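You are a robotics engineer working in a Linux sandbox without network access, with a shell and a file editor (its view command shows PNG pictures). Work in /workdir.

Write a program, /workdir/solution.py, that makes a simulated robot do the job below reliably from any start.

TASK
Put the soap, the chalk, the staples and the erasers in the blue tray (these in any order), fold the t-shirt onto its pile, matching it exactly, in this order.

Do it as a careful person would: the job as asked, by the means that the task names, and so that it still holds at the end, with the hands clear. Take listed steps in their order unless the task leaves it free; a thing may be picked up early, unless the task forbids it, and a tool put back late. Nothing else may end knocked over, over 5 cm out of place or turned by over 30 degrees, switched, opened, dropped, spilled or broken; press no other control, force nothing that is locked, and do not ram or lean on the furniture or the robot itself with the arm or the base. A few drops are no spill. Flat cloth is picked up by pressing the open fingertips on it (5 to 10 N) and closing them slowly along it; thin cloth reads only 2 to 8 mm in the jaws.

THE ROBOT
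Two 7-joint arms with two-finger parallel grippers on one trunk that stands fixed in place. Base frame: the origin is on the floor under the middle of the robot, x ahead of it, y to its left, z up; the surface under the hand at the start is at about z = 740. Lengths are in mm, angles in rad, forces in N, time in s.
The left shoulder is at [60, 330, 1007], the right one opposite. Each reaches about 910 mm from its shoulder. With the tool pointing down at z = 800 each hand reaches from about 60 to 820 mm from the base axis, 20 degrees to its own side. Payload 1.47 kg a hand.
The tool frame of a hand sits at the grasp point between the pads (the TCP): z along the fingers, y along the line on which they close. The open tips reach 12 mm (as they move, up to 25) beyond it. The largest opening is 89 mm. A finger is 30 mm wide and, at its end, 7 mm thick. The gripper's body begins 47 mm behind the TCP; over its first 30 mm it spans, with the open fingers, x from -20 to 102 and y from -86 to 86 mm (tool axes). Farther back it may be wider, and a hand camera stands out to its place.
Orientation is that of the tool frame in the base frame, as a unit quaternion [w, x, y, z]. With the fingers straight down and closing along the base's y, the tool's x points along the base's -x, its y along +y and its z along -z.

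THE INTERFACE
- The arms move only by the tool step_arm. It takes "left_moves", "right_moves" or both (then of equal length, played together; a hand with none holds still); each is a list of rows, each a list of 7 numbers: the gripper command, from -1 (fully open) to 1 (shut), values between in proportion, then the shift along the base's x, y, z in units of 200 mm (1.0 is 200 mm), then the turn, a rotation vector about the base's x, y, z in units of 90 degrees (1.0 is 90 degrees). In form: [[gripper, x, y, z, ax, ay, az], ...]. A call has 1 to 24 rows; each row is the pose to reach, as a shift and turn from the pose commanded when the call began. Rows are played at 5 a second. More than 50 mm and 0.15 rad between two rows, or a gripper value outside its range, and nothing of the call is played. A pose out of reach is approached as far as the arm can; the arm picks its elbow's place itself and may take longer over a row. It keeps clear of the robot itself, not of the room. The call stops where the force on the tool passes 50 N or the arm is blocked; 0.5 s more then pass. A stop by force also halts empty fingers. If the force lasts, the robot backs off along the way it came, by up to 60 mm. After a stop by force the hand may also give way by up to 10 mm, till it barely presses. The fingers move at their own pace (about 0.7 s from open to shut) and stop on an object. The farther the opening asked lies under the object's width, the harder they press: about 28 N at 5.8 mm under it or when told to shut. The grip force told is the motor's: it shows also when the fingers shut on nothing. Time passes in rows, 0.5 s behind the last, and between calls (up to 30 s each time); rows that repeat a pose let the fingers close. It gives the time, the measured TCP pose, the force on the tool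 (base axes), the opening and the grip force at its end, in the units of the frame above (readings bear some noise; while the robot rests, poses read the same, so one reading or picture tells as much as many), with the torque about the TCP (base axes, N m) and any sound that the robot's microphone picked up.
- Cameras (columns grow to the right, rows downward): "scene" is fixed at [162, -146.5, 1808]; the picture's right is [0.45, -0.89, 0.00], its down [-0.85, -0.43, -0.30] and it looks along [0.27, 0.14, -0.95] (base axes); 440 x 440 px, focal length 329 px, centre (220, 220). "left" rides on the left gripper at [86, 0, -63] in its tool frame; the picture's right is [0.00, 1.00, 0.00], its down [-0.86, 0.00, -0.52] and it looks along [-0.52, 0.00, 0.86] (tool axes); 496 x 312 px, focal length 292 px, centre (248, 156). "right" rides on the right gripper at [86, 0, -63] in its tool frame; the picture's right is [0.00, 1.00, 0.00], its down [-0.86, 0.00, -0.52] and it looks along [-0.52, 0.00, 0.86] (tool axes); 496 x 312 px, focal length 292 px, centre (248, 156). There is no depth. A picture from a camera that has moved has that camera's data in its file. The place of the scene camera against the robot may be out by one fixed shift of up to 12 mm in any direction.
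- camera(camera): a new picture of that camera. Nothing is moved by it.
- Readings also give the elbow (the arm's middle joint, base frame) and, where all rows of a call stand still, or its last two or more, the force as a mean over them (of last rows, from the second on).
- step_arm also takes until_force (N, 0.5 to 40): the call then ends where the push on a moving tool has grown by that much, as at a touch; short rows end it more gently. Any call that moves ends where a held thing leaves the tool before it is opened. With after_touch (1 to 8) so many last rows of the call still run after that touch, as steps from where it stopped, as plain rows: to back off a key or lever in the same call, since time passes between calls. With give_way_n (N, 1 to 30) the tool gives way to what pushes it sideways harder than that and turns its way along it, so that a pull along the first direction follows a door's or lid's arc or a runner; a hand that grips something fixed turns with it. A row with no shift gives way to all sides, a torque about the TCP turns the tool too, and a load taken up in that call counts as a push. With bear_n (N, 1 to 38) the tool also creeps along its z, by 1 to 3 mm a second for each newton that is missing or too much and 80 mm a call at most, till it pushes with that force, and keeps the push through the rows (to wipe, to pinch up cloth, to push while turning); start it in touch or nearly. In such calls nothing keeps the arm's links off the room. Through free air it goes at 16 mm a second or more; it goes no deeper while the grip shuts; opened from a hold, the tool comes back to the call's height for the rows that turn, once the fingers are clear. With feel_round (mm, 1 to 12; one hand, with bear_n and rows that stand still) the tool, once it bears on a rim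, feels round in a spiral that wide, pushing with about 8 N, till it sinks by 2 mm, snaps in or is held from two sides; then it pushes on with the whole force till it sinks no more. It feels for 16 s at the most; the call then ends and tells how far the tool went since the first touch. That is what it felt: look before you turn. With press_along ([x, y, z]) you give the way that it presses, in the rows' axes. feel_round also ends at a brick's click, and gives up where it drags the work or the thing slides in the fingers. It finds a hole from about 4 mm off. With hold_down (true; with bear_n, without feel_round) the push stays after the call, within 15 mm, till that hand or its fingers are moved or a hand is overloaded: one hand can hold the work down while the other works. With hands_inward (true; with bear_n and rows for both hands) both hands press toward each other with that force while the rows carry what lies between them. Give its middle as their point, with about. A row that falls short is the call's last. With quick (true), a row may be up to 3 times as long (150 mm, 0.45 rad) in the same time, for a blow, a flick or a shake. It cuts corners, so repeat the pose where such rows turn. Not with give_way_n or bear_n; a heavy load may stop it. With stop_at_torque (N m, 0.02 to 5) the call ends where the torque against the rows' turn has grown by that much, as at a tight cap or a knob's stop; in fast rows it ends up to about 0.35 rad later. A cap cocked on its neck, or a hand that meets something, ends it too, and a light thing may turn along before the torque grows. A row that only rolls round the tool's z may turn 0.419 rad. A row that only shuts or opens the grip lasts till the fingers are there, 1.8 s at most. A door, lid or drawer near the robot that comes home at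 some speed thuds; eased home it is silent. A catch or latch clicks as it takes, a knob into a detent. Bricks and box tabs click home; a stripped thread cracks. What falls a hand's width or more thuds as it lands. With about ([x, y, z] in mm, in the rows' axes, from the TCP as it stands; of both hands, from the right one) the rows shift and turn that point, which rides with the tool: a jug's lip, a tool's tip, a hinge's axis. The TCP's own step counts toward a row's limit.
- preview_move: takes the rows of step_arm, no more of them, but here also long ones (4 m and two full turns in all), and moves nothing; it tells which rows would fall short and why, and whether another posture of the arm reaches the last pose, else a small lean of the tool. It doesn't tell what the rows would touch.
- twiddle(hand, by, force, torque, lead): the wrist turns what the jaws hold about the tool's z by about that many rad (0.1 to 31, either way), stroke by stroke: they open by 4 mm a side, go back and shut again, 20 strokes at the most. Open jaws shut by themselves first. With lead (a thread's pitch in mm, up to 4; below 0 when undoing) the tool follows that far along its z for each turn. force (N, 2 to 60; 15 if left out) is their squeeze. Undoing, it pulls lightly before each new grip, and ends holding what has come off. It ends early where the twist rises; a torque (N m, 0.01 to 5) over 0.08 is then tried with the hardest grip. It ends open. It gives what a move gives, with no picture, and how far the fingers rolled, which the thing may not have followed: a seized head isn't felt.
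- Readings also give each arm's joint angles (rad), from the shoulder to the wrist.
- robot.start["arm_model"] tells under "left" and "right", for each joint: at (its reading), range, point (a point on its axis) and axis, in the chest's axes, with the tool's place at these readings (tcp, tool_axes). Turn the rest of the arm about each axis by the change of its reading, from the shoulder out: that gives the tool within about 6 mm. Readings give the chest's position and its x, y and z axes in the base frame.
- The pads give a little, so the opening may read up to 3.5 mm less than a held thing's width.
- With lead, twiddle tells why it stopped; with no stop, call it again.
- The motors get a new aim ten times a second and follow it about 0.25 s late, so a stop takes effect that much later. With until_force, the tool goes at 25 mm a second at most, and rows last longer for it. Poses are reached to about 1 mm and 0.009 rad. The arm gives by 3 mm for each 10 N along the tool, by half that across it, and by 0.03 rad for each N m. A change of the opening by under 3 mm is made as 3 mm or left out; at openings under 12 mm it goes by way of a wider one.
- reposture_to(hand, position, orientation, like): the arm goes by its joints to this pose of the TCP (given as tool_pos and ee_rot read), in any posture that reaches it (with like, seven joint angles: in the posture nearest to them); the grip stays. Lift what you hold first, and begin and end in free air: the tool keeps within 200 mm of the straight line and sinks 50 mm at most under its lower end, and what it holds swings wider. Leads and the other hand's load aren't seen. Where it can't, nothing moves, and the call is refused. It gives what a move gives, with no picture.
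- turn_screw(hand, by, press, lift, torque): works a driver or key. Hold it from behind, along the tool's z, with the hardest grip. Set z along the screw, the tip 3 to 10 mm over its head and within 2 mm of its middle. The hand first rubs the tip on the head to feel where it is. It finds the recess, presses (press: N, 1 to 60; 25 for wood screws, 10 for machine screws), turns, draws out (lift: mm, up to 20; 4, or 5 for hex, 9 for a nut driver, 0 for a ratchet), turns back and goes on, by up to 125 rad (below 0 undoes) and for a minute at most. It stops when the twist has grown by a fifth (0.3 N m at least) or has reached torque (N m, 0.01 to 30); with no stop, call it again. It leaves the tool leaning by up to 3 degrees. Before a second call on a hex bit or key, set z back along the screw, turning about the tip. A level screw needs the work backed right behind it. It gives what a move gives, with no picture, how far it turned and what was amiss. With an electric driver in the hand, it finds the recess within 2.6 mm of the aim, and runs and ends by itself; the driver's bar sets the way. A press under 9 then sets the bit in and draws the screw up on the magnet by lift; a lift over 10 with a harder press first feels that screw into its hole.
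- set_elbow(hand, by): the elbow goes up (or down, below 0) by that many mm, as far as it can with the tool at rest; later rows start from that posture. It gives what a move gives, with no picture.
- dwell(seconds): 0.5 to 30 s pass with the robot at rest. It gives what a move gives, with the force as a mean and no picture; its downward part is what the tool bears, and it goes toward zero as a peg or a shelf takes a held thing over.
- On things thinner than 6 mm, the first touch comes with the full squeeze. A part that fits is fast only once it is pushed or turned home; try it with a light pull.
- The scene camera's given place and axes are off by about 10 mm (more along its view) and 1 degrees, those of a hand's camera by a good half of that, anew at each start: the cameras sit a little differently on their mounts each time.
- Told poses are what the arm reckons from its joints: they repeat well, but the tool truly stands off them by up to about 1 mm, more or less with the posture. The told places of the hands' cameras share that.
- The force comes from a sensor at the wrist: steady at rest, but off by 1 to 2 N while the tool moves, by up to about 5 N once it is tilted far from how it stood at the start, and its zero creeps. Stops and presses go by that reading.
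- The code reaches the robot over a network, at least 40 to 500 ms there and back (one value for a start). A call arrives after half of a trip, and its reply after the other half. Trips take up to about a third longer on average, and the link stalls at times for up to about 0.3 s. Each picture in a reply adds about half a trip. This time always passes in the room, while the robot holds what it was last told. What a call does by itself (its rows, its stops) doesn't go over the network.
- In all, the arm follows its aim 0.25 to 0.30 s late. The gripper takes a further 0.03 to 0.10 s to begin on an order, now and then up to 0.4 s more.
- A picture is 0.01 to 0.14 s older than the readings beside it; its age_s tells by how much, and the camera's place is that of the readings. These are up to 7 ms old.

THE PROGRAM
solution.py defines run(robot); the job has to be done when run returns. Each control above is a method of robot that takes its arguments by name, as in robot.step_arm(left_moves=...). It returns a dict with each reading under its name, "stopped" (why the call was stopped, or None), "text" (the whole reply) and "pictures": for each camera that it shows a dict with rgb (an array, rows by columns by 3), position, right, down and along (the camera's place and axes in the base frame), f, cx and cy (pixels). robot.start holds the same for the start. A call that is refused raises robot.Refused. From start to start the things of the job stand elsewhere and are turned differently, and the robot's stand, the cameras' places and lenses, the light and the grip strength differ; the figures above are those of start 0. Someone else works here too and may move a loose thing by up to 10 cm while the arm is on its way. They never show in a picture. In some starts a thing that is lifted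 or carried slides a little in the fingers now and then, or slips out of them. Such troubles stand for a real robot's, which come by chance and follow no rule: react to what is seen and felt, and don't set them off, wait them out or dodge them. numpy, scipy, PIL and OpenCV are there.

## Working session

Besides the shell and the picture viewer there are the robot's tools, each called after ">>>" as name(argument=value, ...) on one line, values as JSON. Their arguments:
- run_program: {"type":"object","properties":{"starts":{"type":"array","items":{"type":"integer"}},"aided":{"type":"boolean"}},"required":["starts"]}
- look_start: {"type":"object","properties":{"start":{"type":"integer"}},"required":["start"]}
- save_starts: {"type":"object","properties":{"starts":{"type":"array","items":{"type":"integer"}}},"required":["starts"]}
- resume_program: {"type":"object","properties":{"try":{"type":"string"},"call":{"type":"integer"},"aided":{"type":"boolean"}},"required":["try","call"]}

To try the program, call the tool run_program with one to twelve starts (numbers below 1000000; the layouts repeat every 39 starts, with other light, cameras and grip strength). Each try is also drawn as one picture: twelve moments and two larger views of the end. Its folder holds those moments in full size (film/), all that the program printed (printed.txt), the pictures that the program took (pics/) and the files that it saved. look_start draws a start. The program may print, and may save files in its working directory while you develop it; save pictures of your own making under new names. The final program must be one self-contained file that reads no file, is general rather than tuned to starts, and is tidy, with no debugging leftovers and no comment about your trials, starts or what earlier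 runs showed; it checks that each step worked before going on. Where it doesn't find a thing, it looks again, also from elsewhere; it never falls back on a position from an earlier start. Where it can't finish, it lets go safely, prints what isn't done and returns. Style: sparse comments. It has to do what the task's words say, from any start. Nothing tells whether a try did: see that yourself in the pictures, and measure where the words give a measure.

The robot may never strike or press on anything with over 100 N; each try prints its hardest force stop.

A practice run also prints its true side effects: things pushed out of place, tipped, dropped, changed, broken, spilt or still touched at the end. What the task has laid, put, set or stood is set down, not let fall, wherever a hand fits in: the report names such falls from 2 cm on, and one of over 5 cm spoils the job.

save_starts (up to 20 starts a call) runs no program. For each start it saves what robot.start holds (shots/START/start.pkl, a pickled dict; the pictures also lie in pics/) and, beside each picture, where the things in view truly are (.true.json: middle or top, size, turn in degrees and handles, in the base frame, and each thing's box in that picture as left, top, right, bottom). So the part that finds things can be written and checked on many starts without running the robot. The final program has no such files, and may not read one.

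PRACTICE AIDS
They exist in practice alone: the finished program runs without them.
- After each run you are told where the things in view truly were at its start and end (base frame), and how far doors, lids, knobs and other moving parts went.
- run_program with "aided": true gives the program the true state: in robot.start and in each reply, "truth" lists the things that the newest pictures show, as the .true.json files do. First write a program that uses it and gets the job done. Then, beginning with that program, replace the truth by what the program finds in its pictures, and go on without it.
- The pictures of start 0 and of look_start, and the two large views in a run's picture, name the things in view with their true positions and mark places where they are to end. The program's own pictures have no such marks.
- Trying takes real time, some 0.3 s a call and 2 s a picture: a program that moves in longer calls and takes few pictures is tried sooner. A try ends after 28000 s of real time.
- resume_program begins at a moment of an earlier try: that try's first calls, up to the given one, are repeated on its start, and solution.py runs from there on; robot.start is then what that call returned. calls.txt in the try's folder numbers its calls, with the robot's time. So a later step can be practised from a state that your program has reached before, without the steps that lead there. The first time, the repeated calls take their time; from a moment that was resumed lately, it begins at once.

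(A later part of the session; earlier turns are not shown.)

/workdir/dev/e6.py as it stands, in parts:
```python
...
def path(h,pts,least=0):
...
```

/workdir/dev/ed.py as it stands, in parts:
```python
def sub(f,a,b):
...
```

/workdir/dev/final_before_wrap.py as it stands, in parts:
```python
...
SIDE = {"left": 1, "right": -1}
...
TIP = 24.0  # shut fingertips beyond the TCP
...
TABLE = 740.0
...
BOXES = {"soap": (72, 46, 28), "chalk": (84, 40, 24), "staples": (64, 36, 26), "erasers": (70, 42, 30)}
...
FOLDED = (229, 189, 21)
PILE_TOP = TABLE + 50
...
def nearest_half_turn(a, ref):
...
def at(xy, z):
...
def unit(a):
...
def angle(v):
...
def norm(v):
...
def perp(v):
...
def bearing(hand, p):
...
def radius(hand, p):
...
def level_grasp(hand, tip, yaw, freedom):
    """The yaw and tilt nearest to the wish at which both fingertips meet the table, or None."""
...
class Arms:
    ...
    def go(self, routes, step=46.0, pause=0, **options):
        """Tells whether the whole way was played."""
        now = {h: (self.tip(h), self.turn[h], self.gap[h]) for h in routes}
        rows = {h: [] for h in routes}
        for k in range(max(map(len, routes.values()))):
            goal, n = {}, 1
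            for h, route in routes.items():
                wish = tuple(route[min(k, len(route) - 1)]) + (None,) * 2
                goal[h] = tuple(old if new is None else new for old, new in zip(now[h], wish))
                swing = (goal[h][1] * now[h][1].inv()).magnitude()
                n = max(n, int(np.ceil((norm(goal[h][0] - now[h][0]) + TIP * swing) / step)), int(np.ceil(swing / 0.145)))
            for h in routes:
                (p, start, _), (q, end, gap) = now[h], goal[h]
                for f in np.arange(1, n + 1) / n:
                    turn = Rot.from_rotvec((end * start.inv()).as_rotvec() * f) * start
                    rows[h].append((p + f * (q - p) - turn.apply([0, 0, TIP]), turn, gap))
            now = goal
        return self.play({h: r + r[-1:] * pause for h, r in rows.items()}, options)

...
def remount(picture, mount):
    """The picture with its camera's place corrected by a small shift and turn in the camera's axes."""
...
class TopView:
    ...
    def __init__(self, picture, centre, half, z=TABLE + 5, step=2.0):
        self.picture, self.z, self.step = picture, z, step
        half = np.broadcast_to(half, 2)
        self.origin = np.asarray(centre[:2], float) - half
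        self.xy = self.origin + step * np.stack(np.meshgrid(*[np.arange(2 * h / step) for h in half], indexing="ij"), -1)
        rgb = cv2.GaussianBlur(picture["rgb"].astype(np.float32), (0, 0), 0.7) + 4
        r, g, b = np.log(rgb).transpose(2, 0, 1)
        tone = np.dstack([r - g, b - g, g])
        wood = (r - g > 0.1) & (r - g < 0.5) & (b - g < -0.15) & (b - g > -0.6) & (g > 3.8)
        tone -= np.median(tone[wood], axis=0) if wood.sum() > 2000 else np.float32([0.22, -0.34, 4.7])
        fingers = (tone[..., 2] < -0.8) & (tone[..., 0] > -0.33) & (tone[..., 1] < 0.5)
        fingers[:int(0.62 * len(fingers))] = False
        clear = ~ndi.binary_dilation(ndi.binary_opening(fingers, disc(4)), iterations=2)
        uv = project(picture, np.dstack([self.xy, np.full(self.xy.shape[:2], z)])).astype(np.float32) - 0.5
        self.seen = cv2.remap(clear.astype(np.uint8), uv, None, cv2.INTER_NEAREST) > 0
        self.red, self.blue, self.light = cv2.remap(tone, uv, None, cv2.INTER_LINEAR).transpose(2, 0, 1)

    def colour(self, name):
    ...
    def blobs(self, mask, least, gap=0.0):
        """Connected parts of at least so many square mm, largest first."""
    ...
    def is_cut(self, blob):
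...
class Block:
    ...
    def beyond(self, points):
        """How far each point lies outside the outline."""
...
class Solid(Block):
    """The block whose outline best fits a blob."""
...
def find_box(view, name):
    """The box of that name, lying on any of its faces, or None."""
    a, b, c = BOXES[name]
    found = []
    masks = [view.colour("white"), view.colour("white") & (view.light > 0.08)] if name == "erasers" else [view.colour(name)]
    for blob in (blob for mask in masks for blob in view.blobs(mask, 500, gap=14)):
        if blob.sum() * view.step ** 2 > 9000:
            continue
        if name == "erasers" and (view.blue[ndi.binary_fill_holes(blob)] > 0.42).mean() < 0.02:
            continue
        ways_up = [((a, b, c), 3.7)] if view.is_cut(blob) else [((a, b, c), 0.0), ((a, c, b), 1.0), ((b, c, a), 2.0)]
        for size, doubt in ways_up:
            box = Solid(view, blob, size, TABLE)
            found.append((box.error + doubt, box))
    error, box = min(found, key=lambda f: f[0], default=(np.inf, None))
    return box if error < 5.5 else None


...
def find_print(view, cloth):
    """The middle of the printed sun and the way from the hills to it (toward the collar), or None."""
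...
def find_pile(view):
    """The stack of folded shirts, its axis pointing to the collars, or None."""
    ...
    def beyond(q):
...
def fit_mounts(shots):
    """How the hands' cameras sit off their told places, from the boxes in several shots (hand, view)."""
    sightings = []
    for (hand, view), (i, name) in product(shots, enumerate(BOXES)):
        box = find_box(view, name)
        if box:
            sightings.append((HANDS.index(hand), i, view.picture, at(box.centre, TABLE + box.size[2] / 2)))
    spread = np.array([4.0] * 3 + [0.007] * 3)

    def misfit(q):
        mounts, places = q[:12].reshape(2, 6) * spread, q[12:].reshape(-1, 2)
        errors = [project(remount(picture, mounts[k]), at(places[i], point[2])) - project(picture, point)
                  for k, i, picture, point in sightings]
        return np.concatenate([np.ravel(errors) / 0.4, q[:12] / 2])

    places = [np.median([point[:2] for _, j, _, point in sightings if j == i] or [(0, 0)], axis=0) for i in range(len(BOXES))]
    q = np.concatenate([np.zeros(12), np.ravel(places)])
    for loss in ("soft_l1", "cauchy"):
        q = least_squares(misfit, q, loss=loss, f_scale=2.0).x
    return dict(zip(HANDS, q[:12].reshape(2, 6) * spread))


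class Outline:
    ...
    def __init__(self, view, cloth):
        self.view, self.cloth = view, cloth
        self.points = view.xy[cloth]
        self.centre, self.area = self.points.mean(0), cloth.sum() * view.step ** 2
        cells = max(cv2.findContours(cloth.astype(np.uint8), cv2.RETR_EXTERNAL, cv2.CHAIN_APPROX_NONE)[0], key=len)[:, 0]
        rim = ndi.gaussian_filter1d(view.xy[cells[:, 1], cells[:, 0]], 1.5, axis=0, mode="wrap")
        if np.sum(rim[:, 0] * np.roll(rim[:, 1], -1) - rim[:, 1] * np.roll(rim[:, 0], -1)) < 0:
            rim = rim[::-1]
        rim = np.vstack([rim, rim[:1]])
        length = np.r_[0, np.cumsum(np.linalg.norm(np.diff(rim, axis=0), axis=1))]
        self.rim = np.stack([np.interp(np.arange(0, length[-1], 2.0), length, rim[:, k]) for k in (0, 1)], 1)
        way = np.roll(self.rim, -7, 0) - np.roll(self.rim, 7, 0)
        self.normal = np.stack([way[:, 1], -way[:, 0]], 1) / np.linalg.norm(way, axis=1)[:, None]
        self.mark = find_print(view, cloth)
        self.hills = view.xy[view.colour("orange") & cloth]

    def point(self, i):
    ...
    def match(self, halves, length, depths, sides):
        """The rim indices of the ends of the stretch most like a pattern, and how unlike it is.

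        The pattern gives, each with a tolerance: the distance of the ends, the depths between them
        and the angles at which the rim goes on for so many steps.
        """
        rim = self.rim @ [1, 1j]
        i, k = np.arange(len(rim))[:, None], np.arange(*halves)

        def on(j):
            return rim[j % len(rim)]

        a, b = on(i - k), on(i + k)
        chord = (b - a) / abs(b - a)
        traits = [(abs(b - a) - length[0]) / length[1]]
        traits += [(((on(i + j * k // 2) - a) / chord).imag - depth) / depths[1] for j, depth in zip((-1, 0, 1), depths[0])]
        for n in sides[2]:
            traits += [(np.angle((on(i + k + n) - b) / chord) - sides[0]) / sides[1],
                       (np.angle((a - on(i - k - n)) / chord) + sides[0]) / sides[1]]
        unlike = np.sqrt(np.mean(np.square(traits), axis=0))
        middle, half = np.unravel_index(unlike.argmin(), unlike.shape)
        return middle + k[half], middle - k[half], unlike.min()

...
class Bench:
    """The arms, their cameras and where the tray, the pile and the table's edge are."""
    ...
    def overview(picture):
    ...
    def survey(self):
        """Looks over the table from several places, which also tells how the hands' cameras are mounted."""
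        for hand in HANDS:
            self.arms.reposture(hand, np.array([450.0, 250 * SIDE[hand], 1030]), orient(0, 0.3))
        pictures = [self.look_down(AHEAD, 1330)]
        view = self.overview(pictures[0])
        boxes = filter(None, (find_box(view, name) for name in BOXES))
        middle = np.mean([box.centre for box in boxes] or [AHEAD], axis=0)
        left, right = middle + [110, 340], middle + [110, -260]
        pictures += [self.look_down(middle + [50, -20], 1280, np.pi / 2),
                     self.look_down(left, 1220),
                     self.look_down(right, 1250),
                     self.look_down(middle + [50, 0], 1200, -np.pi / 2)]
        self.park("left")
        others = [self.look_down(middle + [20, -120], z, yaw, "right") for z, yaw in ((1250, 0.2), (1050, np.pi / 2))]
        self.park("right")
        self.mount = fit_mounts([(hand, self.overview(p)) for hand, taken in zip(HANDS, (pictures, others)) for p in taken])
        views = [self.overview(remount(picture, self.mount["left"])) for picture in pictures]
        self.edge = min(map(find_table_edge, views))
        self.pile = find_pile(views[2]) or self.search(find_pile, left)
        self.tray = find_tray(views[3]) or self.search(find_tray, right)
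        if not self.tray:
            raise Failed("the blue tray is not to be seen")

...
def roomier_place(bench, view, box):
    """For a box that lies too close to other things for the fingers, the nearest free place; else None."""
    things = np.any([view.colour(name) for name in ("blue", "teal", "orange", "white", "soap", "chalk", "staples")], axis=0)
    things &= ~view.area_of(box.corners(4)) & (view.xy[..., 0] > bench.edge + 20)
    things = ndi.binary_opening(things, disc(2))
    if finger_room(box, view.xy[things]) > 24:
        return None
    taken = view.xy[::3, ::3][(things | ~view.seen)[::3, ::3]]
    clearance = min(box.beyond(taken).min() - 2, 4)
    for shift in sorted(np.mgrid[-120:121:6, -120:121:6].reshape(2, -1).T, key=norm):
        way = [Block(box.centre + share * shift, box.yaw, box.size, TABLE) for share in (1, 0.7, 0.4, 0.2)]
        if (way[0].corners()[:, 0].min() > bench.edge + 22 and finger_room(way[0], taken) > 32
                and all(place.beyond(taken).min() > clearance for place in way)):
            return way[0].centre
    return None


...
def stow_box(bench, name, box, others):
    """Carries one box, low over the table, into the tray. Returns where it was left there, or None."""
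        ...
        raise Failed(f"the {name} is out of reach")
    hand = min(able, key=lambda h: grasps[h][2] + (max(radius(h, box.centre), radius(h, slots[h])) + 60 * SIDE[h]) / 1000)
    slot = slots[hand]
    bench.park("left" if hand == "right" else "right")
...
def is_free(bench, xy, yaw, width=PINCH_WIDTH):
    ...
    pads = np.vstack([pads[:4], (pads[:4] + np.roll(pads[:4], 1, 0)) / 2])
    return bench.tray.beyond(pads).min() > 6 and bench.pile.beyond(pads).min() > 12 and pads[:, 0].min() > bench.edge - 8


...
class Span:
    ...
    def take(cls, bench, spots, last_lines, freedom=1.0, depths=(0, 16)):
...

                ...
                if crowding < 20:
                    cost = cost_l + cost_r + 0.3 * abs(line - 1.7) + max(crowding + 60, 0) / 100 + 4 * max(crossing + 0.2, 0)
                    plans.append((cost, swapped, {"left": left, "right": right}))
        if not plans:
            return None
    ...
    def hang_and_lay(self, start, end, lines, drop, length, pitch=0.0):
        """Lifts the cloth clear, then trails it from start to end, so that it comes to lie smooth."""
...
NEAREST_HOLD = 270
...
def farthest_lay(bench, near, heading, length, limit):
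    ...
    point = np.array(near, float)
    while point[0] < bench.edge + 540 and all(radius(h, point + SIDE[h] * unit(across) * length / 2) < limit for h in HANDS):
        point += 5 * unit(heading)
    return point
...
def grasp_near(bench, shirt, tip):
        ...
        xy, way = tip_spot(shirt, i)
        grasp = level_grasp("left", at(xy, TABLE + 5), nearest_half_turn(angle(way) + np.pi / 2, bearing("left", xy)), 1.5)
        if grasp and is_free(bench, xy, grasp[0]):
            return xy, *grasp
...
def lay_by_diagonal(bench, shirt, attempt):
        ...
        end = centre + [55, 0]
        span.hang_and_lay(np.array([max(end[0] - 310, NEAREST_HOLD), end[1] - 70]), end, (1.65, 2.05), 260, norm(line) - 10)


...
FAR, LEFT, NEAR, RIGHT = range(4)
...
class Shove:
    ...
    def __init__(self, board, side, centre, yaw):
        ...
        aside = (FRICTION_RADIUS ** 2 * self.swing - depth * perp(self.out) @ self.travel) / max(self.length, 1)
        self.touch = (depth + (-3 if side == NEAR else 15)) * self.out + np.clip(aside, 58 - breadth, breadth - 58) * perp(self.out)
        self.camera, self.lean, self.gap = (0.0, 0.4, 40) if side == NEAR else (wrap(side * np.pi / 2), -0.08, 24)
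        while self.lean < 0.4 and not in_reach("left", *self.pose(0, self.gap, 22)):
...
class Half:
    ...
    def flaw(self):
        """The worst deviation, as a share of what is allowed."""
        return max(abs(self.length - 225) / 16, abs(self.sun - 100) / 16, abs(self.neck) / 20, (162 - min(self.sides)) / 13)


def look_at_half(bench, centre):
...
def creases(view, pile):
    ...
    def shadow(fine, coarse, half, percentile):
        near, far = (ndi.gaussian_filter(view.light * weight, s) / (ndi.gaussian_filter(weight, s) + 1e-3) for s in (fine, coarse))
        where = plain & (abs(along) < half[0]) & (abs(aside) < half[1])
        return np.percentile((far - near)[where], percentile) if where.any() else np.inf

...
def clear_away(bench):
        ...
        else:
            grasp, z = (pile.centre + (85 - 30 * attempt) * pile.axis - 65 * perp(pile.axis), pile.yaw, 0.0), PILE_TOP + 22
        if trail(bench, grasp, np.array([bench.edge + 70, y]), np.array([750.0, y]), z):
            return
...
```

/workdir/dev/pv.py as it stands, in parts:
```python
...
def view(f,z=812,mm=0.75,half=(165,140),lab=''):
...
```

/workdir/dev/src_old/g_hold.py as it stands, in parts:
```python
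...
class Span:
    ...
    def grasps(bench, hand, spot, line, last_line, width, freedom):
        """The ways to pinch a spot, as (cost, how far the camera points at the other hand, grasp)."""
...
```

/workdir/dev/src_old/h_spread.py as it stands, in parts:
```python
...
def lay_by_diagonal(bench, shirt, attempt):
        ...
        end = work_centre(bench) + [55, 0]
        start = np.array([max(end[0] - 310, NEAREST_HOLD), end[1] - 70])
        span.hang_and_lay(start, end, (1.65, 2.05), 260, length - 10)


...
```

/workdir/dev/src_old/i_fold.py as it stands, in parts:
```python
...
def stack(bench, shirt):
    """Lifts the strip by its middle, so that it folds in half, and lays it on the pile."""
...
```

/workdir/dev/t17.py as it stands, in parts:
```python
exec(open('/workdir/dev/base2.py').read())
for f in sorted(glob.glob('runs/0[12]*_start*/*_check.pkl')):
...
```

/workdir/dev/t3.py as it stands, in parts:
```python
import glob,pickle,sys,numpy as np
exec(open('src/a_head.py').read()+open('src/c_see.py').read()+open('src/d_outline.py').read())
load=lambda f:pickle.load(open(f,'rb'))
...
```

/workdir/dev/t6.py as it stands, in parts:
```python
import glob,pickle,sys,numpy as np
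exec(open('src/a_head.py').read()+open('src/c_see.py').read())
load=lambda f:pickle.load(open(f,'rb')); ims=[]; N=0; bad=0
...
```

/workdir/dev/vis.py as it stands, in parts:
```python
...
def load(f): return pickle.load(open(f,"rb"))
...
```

```bash
cd /workdir; cat > /tmp/wrap.py <<'EOF'
import sys; sys.path.insert(0,'/workdir/dev')
from ed import sub
sub('src/b_arms.py','''                n = max(n, int(np.ceil((norm(goal[h][0] - now[h][0]) + TIP * swing) / step)), int(np.ceil(swing / 0.145)))
''','''                way = norm(goal[h][0] - now[h][0]) + TIP * swing
                n = max(n, int(np.ceil(way / step)), int(np.ceil(swing / 0.145)))
''')
sub('src/c_see.py','''        self.xy = self.origin + step * np.stack(np.meshgrid(*[np.arange(2 * h / step) for h in half], indexing="ij"), -1)
''','''        cells = np.meshgrid(*[np.arange(2 * h / step) for h in half], indexing="ij")
        self.xy = self.origin + step * np.stack(cells, -1)
''')
sub('src/c_see.py','''    masks = [view.colour("white"), view.colour("white") & (view.light > 0.08)] if name == "erasers" else [view.colour(name)]
''','''    white = view.colour("white")
    masks = [white, white & (view.light > 0.08)] if name == "erasers" else [view.colour(name)]
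''')
sub('src/c_see.py','''    places = [np.median([point[:2] for _, j, _, point in sightings if j == i] or [(0, 0)], axis=0) for i in range(len(BOXES))]
''','''    places = [np.median([point[:2] for _, j, _, point in sightings if j == i] or [(0, 0)], axis=0)
              for i in range(len(BOXES))]
''')
sub('src/d_outline.py','''        cells = max(cv2.findContours(cloth.astype(np.uint8), cv2.RETR_EXTERNAL, cv2.CHAIN_APPROX_NONE)[0], key=len)[:, 0]
''','''        contours, _ = cv2.findContours(cloth.astype(np.uint8), cv2.RETR_EXTERNAL, cv2.CHAIN_APPROX_NONE)
        cells = max(contours, key=len)[:, 0]
''')
sub('src/d_outline.py','''        traits += [(((on(i + j * k // 2) - a) / chord).imag - depth) / depths[1] for j, depth in zip((-1, 0, 1), depths[0])]
''','''        traits += [(((on(i + j * k // 2) - a) / chord).imag - depth) / depths[1]
                   for j, depth in zip((-1, 0, 1), depths[0])]
''')
sub('src/e_bench.py','''        self.mount = fit_mounts([(hand, self.overview(p)) for hand, taken in zip(HANDS, (pictures, others)) for p in taken])
''','''        self.mount = fit_mounts([(hand, self.overview(picture))
                                 for hand, taken in zip(HANDS, (pictures, others)) for picture in taken])
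''')
sub('src/f_boxes.py','''    things = np.any([view.colour(name) for name in ("blue", "teal", "orange", "white", "soap", "chalk", "staples")], axis=0)
''','''    colours = "blue", "teal", "orange", "white", "soap", "chalk", "staples"
    things = np.any([view.colour(name) for name in colours], axis=0)
''')
sub('src/f_boxes.py','''    hand = min(able, key=lambda h: grasps[h][2] + (max(radius(h, box.centre), radius(h, slots[h])) + 60 * SIDE[h]) / 1000)
''','''    reach = {h: max(radius(h, box.centre), radius(h, slots[h])) for h in able}
    hand = min(able, key=lambda h: grasps[h][2] + (reach[h] + 60 * SIDE[h]) / 1000)
''')
sub('src/g_hold.py','''    return bench.tray.beyond(pads).min() > 6 and bench.pile.beyond(pads).min() > 12 and pads[:, 0].min() > bench.edge - 8
''','''    return (bench.tray.beyond(pads).min() > 6 and bench.pile.beyond(pads).min() > 12
            and pads[:, 0].min() > bench.edge - 8)
''')
sub('src/g_hold.py','''                    cost = cost_l + cost_r + 0.3 * abs(line - 1.7) + max(crowding + 60, 0) / 100 + 4 * max(crossing + 0.2, 0)
''','''                    cost = cost_l + cost_r + 0.3 * abs(line - 1.7)
                    cost += max(crowding + 60, 0) / 100 + 4 * max(crossing + 0.2, 0)
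''')
sub('src/h_spread.py','''    while point[0] < bench.edge + 540 and all(radius(h, point + SIDE[h] * unit(across) * length / 2) < limit for h in HANDS):
''','''    half = unit(across) * length / 2
    while point[0] < bench.edge + 540 and all(radius(h, point + SIDE[h] * half) < limit for h in HANDS):
''')
sub('src/h_spread.py','''        grasp = level_grasp("left", at(xy, TABLE + 5), nearest_half_turn(angle(way) + np.pi / 2, bearing("left", xy)), 1.5)
''','''        yaw = nearest_half_turn(angle(way) + np.pi / 2, bearing("left", xy))
        grasp = level_grasp("left", at(xy, TABLE + 5), yaw, 1.5)
''')
sub('src/h_spread.py','''        span.hang_and_lay(np.array([max(end[0] - 310, NEAREST_HOLD), end[1] - 70]), end, (1.65, 2.05), 260, norm(line) - 10)
''','''        start = np.array([max(end[0] - 310, NEAREST_HOLD), end[1] - 70])
        span.hang_and_lay(start, end, (1.65, 2.05), 260, norm(line) - 10)
''')
sub('src/i_board.py','''        self.touch = (depth + (-3 if side == NEAR else 15)) * self.out + np.clip(aside, 58 - breadth, breadth - 58) * perp(self.out)
''','''        aside = np.clip(aside, 58 - breadth, breadth - 58)
        self.touch = (depth + (-3 if side == NEAR else 15)) * self.out + aside * perp(self.out)
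''')
sub('src/j_fold.py','''        return max(abs(self.length - 225) / 16, abs(self.sun - 100) / 16, abs(self.neck) / 20, (162 - min(self.sides)) / 13)
''','''        return max(abs(self.length - 225) / 16, abs(self.sun - 100) / 16, abs(self.neck) / 20,
                   (162 - min(self.sides)) / 13)
''')
sub('src/j_fold.py','''        near, far = (ndi.gaussian_filter(view.light * weight, s) / (ndi.gaussian_filter(weight, s) + 1e-3) for s in (fine, coarse))
''','''        near, far = (ndi.gaussian_filter(view.light * weight, s) / (ndi.gaussian_filter(weight, s) + 1e-3)
                     for s in (fine, coarse))
''')
sub('src/j_fold.py','''            grasp, z = (pile.centre + (85 - 30 * attempt) * pile.axis - 65 * perp(pile.axis), pile.yaw, 0.0), PILE_TOP + 22
''','''            corner = pile.centre + (85 - 30 * attempt) * pile.axis - 65 * perp(pile.axis)
            grasp, z = (corner, pile.yaw, 0.0), PILE_TOP + 22
''')
EOF
python3 /tmp/wrap.py; awk 'length>120 {print FILENAME": "FNR": "length}' src/[a-k]_*.py; cat src/[a-k]_*.py > solution.py; python3 -m py_compile solution.py && diff <(cat dev/final_before_wrap.py) solution.py | head -120; ls runs | tail -20; cat dev/mock.py
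```

```text
166c166,167
<                 n = max(n, int(np.ceil((norm(goal[h][0] - now[h][0]) + TIP * swing) / step)), int(np.ceil(swing / 0.145)))
---
>                 way = norm(goal[h][0] - now[h][0]) + TIP * swing
>                 n = max(n, int(np.ceil(way / step)), int(np.ceil(swing / 0.145)))
260c261,262
<         self.xy = self.origin + step * np.stack(np.meshgrid(*[np.arange(2 * h / step) for h in half], indexing="ij"), -1)
---
>         cells = np.meshgrid(*[np.arange(2 * h / step) for h in half], indexing="ij")
>         self.xy = self.origin + step * np.stack(cells, -1)
363c365,366
<     masks = [view.colour("white"), view.colour("white") & (view.light > 0.08)] if name == "erasers" else [view.colour(name)]
---
>     white = view.colour("white")
>     masks = [white, white & (view.light > 0.08)] if name == "erasers" else [view.colour(name)]
448c451,452
<     places = [np.median([point[:2] for _, j, _, point in sightings if j == i] or [(0, 0)], axis=0) for i in range(len(BOXES))]
---
>     places = [np.median([point[:2] for _, j, _, point in sightings if j == i] or [(0, 0)], axis=0)
>               for i in range(len(BOXES))]
462c466,467
<         cells = max(cv2.findContours(cloth.astype(np.uint8), cv2.RETR_EXTERNAL, cv2.CHAIN_APPROX_NONE)[0], key=len)[:, 0]
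---
>         contours, _ = cv2.findContours(cloth.astype(np.uint8), cv2.RETR_EXTERNAL, cv2.CHAIN_APPROX_NONE)
>         cells = max(contours, key=len)[:, 0]
508c513,514
<         traits += [(((on(i + j * k // 2) - a) / chord).imag - depth) / depths[1] for j, depth in zip((-1, 0, 1), depths[0])]
---
>         traits += [(((on(i + j * k // 2) - a) / chord).imag - depth) / depths[1]
>                    for j, depth in zip((-1, 0, 1), depths[0])]
613c619,620
<         self.mount = fit_mounts([(hand, self.overview(p)) for hand, taken in zip(HANDS, (pictures, others)) for p in taken])
---
>         self.mount = fit_mounts([(hand, self.overview(picture))
>                                  for hand, taken in zip(HANDS, (pictures, others)) for picture in taken])
705c712,713
<     things = np.any([view.colour(name) for name in ("blue", "teal", "orange", "white", "soap", "chalk", "staples")], axis=0)
---
>     colours = "blue", "teal", "orange", "white", "soap", "chalk", "staples"
>     things = np.any([view.colour(name) for name in colours], axis=0)
785c793,794
<     hand = min(able, key=lambda h: grasps[h][2] + (max(radius(h, box.centre), radius(h, slots[h])) + 60 * SIDE[h]) / 1000)
---
>     reach = {h: max(radius(h, box.centre), radius(h, slots[h])) for h in able}
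>     hand = min(able, key=lambda h: grasps[h][2] + (reach[h] + 60 * SIDE[h]) / 1000)
873c882,883
<     return bench.tray.beyond(pads).min() > 6 and bench.pile.beyond(pads).min() > 12 and pads[:, 0].min() > bench.edge - 8
---
>     return (bench.tray.beyond(pads).min() > 6 and bench.pile.beyond(pads).min() > 12
>             and pads[:, 0].min() > bench.edge - 8)
967c977,978
<                     cost = cost_l + cost_r + 0.3 * abs(line - 1.7) + max(crowding + 60, 0) / 100 + 4 * max(crossing + 0.2, 0)
---
>                     cost = cost_l + cost_r + 0.3 * abs(line - 1.7)
>                     cost += max(crowding + 60, 0) / 100 + 4 * max(crossing + 0.2, 0)
1055c1066,1067
<     while point[0] < bench.edge + 540 and all(radius(h, point + SIDE[h] * unit(across) * length / 2) < limit for h in HANDS):
---
>     half = unit(across) * length / 2
>     while point[0] < bench.edge + 540 and all(radius(h, point + SIDE[h] * half) < limit for h in HANDS):
1078c1090,1091
<         grasp = level_grasp("left", at(xy, TABLE + 5), nearest_half_turn(angle(way) + np.pi / 2, bearing("left", xy)), 1.5)
---
>         yaw = nearest_half_turn(angle(way) + np.pi / 2, bearing("left", xy))
>         grasp = level_grasp("left", at(xy, TABLE + 5), yaw, 1.5)
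1105c1118,1119
<         span.hang_and_lay(np.array([max(end[0] - 310, NEAREST_HOLD), end[1] - 70]), end, (1.65, 2.05), 260, norm(line) - 10)
---
>         start = np.array([max(end[0] - 310, NEAREST_HOLD), end[1] - 70])
>         span.hang_and_lay(start, end, (1.65, 2.05), 260, norm(line) - 10)
1188c1202,1203
<         self.touch = (depth + (-3 if side == NEAR else 15)) * self.out + np.clip(aside, 58 - breadth, breadth - 58) * perp(self.out)
---
>         aside = np.clip(aside, 58 - breadth, breadth - 58)
>         self.touch = (depth + (-3 if side == NEAR else 15)) * self.out + aside * perp(self.out)
1328c1343,1344
<         return max(abs(self.length - 225) / 16, abs(self.sun - 100) / 16, abs(self.neck) / 20, (162 - min(self.sides)) / 13)
---
>         return max(abs(self.length - 225) / 16, abs(self.sun - 100) / 16, abs(self.neck) / 20,
>                    (162 - min(self.sides)) / 13)
1388c1404,1405
<         near, far = (ndi.gaussian_filter(view.light * weight, s) / (ndi.gaussian_filter(weight, s) + 1e-3) for s in (fine, coarse))
---
>         near, far = (ndi.gaussian_filter(view.light * weight, s) / (ndi.gaussian_filter(weight, s) + 1e-3)
>                      for s in (fine, coarse))
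1420c1437,1438
<             grasp, z = (pile.centre + (85 - 30 * attempt) * pile.axis - 65 * perp(pile.axis), pile.yaw, 0.0), PILE_TOP + 22
---
>             corner = pile.centre + (85 - 30 * attempt) * pile.axis - 65 * perp(pile.axis)
>             grasp, z = (corner, pile.yaw, 0.0), PILE_TOP + 22
019_start2
019_start21
019_start26
019_start36
019_start5
019_start6
019_start8
020_start12
020_start13
020_start14
020_start15
020_start17
020_start21
020_start25
020_start29
020_start35
020_start36
020_start37
020_start4
021_start13
import pickle,glob,os,sys,numpy as np
from scipy.spatial.transform import Rotation as Rot
class Mock:
    class Refused(Exception): pass
    def __init__(s,start):
        s.start=s.st=pickle.load(open(f'/workdir/shots/{start}/start.pkl','rb')); s.q=[]; s.hold=3; s.worst=0
    def camera(s,camera):
        f=s.q.pop(0) if len(s.q)>1 else s.q[0]
        d=pickle.load(open(glob.glob('/workdir/runs/'+f)[0],'rb')); return {"pictures":{camera:d.get('raw',d['pic'])}}
    def reposture_to(s,hand,position,orientation,like=None):
        s.st=dict(s.st,stopped=None); s.st[hand+'_tool_pos']=position; s.st[hand+'_ee_rot']=orientation; s.st[hand+'_joint angles']=like; return s.st
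    def dwell(s,seconds): return s.st
    def step_arm(s,**k):
        st=dict(s.st,stopped=None,text='')
        for h in('left','right'):
            r=k.get(h+'_moves')
            if r is None: continue
            r=np.array(r); assert len(r)<=24; P=np.vstack([[0,0,0],r[:,1:4]*200]); R=Rot.from_rotvec(np.vstack([[0,0,0],r[:,4:]*np.pi/2]))
            assert np.linalg.norm(np.diff(P,axis=0),axis=1).max()<=50 and (R[1:]*R[:-1].inv()).magnitude().max()<=.15
            R0=Rot.from_quat(np.roll(st[h+'_ee_rot'],-1))
            for p,q in zip(P,R):
                z=(q*R0).apply([0,0,1.]); w=np.array(st[h+'_tool_pos'])+p-247*z-[60,330 if h=='left' else -330,1007]; a=w@z; d=np.hypot(a,np.linalg.norm(w-a*z)-76)
                if d>645 or np.hypot(*w[:2])<130: print('REACH',h,(np.array(st[h+'_tool_pos'])+p).round(),round(d),round(np.hypot(*w[:2]))); break
            st[h+'_tool_pos']=list(np.array(st[h+'_tool_pos'])+P[-1]); st[h+'_ee_rot']=list(np.roll((R[-1]*R0).as_quat(),1)); st[h+'_opening']=max((1-r[-1,0])*44.5,s.hold); st['time']+=.5+.2*len(r)
        s.st=st; return st
```

```bash
cd /workdir; ls runs/020_start21 | head -30; cat dev/base2.py; head -20 runs/020_start21/log.txt
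```

```text
calls.txt
film
film.png
log.txt
pics
printed.txt
s001_left_survey.pkl
s002_left_survey.pkl
s003_left_survey.pkl
s004_left_survey.pkl
s005_left_survey.pkl
s006_right_survey.pkl
s007_right_survey.pkl
s008_left_boxes.pkl
s009_left_boxes.pkl
s010_right_erasers.pkl
s011_right_erasers.pkl
s012_right_staples.pkl
s013_right_staples.pkl
s014_left_chalk.pkl
s015_left_chalk.pkl
s016_left_soap.pkl
s017_left_soap.pkl
s018_left_soap.pkl
s019_left_home.pkl
s020_left_home.pkl
s021_left_long.pkl
s022_left_long.pkl
s023_left_diag.pkl
s024_left_shoulders.pkl
import sys,glob,pickle,os,numpy as np
exec(''.join(open('/workdir/src/'+f).read() for f in sorted(os.listdir('/workdir/src')) if f.endswith('.py')))
[81|51]    seen [420.8   41.51] -1.54 (70, 42, 30) 1.6 drag to None
[105|65] erasers -> [620.84 -87.27]
[113|70]    seen [409.28 155.07] -1.51 (64, 36, 26) 1.5 drag to None
[136|83] staples -> [568.85 -88.37]
[147|90]    seen [391.17 289.08] -1.49 (84, 40, 24) 0.7 drag to None
[173|103] chalk -> [432.88 -91.25]
[184|109]    seen [393.23 417.14] -1.41 (72, 46, 28) 0.6 drag to None
[214|126] soap -> [492.87 -89.98]
[221|129] boxes -> None
[221|129] mount [ -3.9    4.25 -17.97   0.    -0.01   0.01] [13.    0.43 -4.94  0.   -0.02 -0.  ] edge 287.95172417863307 pile [0. 0.] 0 tray [525.98 -87.29] 0.021954065530185085
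[228|133]   truth folded teal t-shirt [528.0, 610.0, 779.0] -83.0
[228|133]   truth folded teal t-shirt [540.0, 619.0, 758.0] -86.0
[228|133]   truth pile board [525.0, 615.0, 744.0] -85.0
[228|133] home [525.29 615.91] 0.09381588892718391 pile [527.74 611.31] 0.10881588892718391
[232|136]    collar None hem None area 25944 hills 0
[273|144]    repost left True [2.756, -0.819, -2.199, 1.288, -0.648, 1.347, 1.389] [0.202, 0.625, 0.0, 1.349, 0.0, 1.166, 1.056]
[373|148]    bear l:[684, 204, 750] F[-0.5, 1.1, 5.1] o2.8
[563|160] long -> True
[635|172]    bear l:[473, 243, 743] F[0.9, 0.9, 6.8] o4.0
[793|185] long -> True
```

```bash
cd /workdir; cat > /tmp/p21.py <<'EOF'
exec(open('/workdir/dev/base2.py').read())
for run in sorted(glob.glob('/workdir/runs/020_*'))+sorted(glob.glob('/workdir/runs/019_*')):
    fs=sorted(glob.glob(run+'/s00*survey.pkl'))
    if len(fs)<5: continue
    ds=[pickle.load(open(f,'rb')) for f in fs]
    pics=[d.get('raw',d['pic']) for d in ds]
    m=fit_mounts([('left' if 'left' in f else 'right',Bench.overview(p)) for f,p in zip(fs,pics)])
    out=[]
    for p in pics[:5]:
        v=Bench.overview(remount(p,m['left'])); pl=find_pile(v)
        out.append(None if not pl else (pl.centre.round().tolist(),round(pl.error,1)))
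    v=Bench.overview(remount(pics[2],m['left']))
    info=[]
    for blob in v.blobs(v.colour("teal") | v.colour("orange"), 25000, gap=8):
        blob = ndi.binary_fill_holes(blob)
        pile = Solid(v, blob, (FOLDED[0] + 4, FOLDED[1], 15), PILE_TOP - 22, rounded=35)
        info.append((round(pile.error,1),bool(find_print(v,blob)),v.is_cut(blob)))
    print(run[-12:],out,info)
EOF
time python3 /tmp/p21.py
```

```text
/020_start12 [([452.0, 503.0], 5.4), None, ([451.0, 506.0], 6.0), None, None] [(6.0, True, False), (34.2, False, True)]
/020_start13 [None, None, ([446.0, 654.0], 6.0), None, None] [(6.0, True, False), (26.1, False, False)]
/020_start14 [None, None, ([402.0, 563.0], 5.0), None, None] [(5.0, True, False), (37.0, False, True)]
/020_start15 [None, None, ([387.0, 509.0], 6.4), None, None] [(6.4, True, False)]
/020_start17 [([579.0, 454.0], 5.4), None, ([579.0, 456.0], 5.5), None, None] [(5.5, True, False), (31.6, False, True)]
/020_start21 [None, None, None, None, None] [(7.4, True, True), (25.2, False, False)]
/020_start25 [([453.0, 521.0], 4.8), None, ([452.0, 525.0], 5.1), None, None] [(5.1, True, False)]
/020_start29 [None, None, ([485.0, 600.0], 6.6), None, None] [(6.6, True, False)]
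/020_start35 [([581.0, 446.0], 5.2), None, ([579.0, 448.0], 5.5), None, None] [(5.5, True, False), (33.6, False, True)]
/020_start36 [([485.0, 461.0], 6.2), None, ([484.0, 466.0], 5.8), None, None] [(5.8, True, False)]
/020_start37 [None, None, ([411.0, 461.0], 3.8), None, None] [(3.8, True, False)]
s/020_start4 [([556.0, 450.0], 5.6), None, ([554.0, 455.0], 6.0), None, None] [(6.0, True, False), (35.9, False, True)]
/019_start10 [None, None, ([433.0, 612.0], 6.0), None, None] [(6.0, True, False), (33.8, False, True)]
/019_start12 [([454.0, 503.0], 5.5), None, ([451.0, 507.0], 6.2), None, None] [(6.2, True, False), (33.3, False, True)]
/019_start13 [None, None, ([446.0, 654.0], 6.1), None, None] [(6.1, True, False), (27.7, False, False)]
/019_start15 [None, None, ([387.0, 510.0], 7.0), None, None] [(7.0, True, False)]
/019_start16 [([576.0, 559.0], 6.5), None, ([574.0, 566.0], 6.6), None, None] [(6.6, True, False)]
s/019_start2 [([570.0, 509.0], 5.7), None, ([567.0, 513.0], 6.1), None, None] [(6.1, True, False)]
/019_start21 [None, None, None, None, None] [(7.3, True, True), (24.5, False, False)]
/019_start26 [([443.0, 598.0], 3.9), None, ([443.0, 598.0], 4.0), None, None] [(4.0, True, False), (30.2, False, True)]
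/019_start36 [([484.0, 461.0], 6.2), None, ([484.0, 466.0], 6.1), None, None] [(6.1, True, False)]
s/019_start5 [([577.0, 570.0], 5.6), None, ([575.0, 575.0], 6.3), None, None] [(6.3, True, False), (33.4, False, True)]
s/019_start6 [([480.0, 548.0], 6.2), None, ([479.0, 556.0], 6.1), None, None] [(6.1, True, False)]
s/019_start8 [([555.0, 489.0], 6.1), None, ([554.0, 495.0], 6.1), None, None] [(6.1, True, False)]
real	0m47.210s
user	0m56.234s
sys	0m1.801s
```

```bash
cd /workdir; cat > /tmp/p21b.py <<'EOF'
exec(open('/workdir/dev/base2.py').read())
fs=sorted(glob.glob('/workdir/runs/020_start21/s00*survey.pkl'))[2:3]+sorted(glob.glob('/workdir/runs/020_start21/s0*home.pkl'))
ims=[]
for f in fs:
    d=pickle.load(open(f,'rb')); p=d.get('raw',d['pic']); print(p['position']); ims.append(p['rgb'])
cv2.imwrite('/workdir/v/p21.png',np.hstack(ims)[...,::-1])
EOF
python3 /tmp/p21b.py
```

```text
[ 521.6  501.3 1218.9]
[ 526.7  595.3 1248.4]
[ 538.8  253.7 1319.2]
```

View /workdir/v/p21.png

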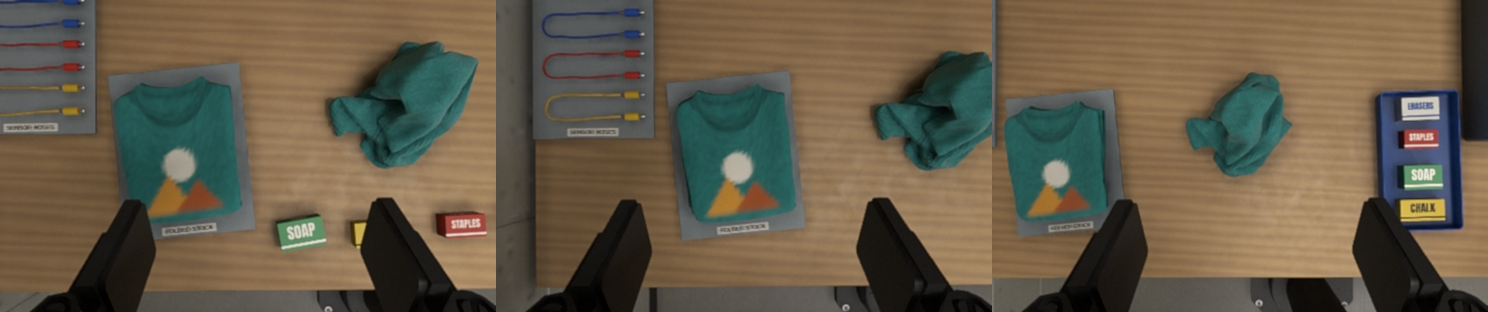

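```bash
cd /workdir; ls runs | sed 's/.*start//' | sort -n | uniq | tr '\n' ' '; echo; ls shots | sort -n | tr '\n' ' '; grep -n "open(\|pickle\|truth\|DEV" solution.py; md5sum solution.py; cp solution.py dev/final_022.py
```

```text
0 1 2 3 4 5 6 7 8 9 10 11 12 13 14 15 16 17 18 19 21 23 25 26 29 35 36 37 
0 1 2 3 4 5 6 7 8 9 10 11 12 13 14 15 16 17 18 19 20 21 22 23 24 25 26 27 28 29 30 31 32 33 34 35 36 37 38 39 65092709814e629ed5ad24108dcbb407  solution.py
```

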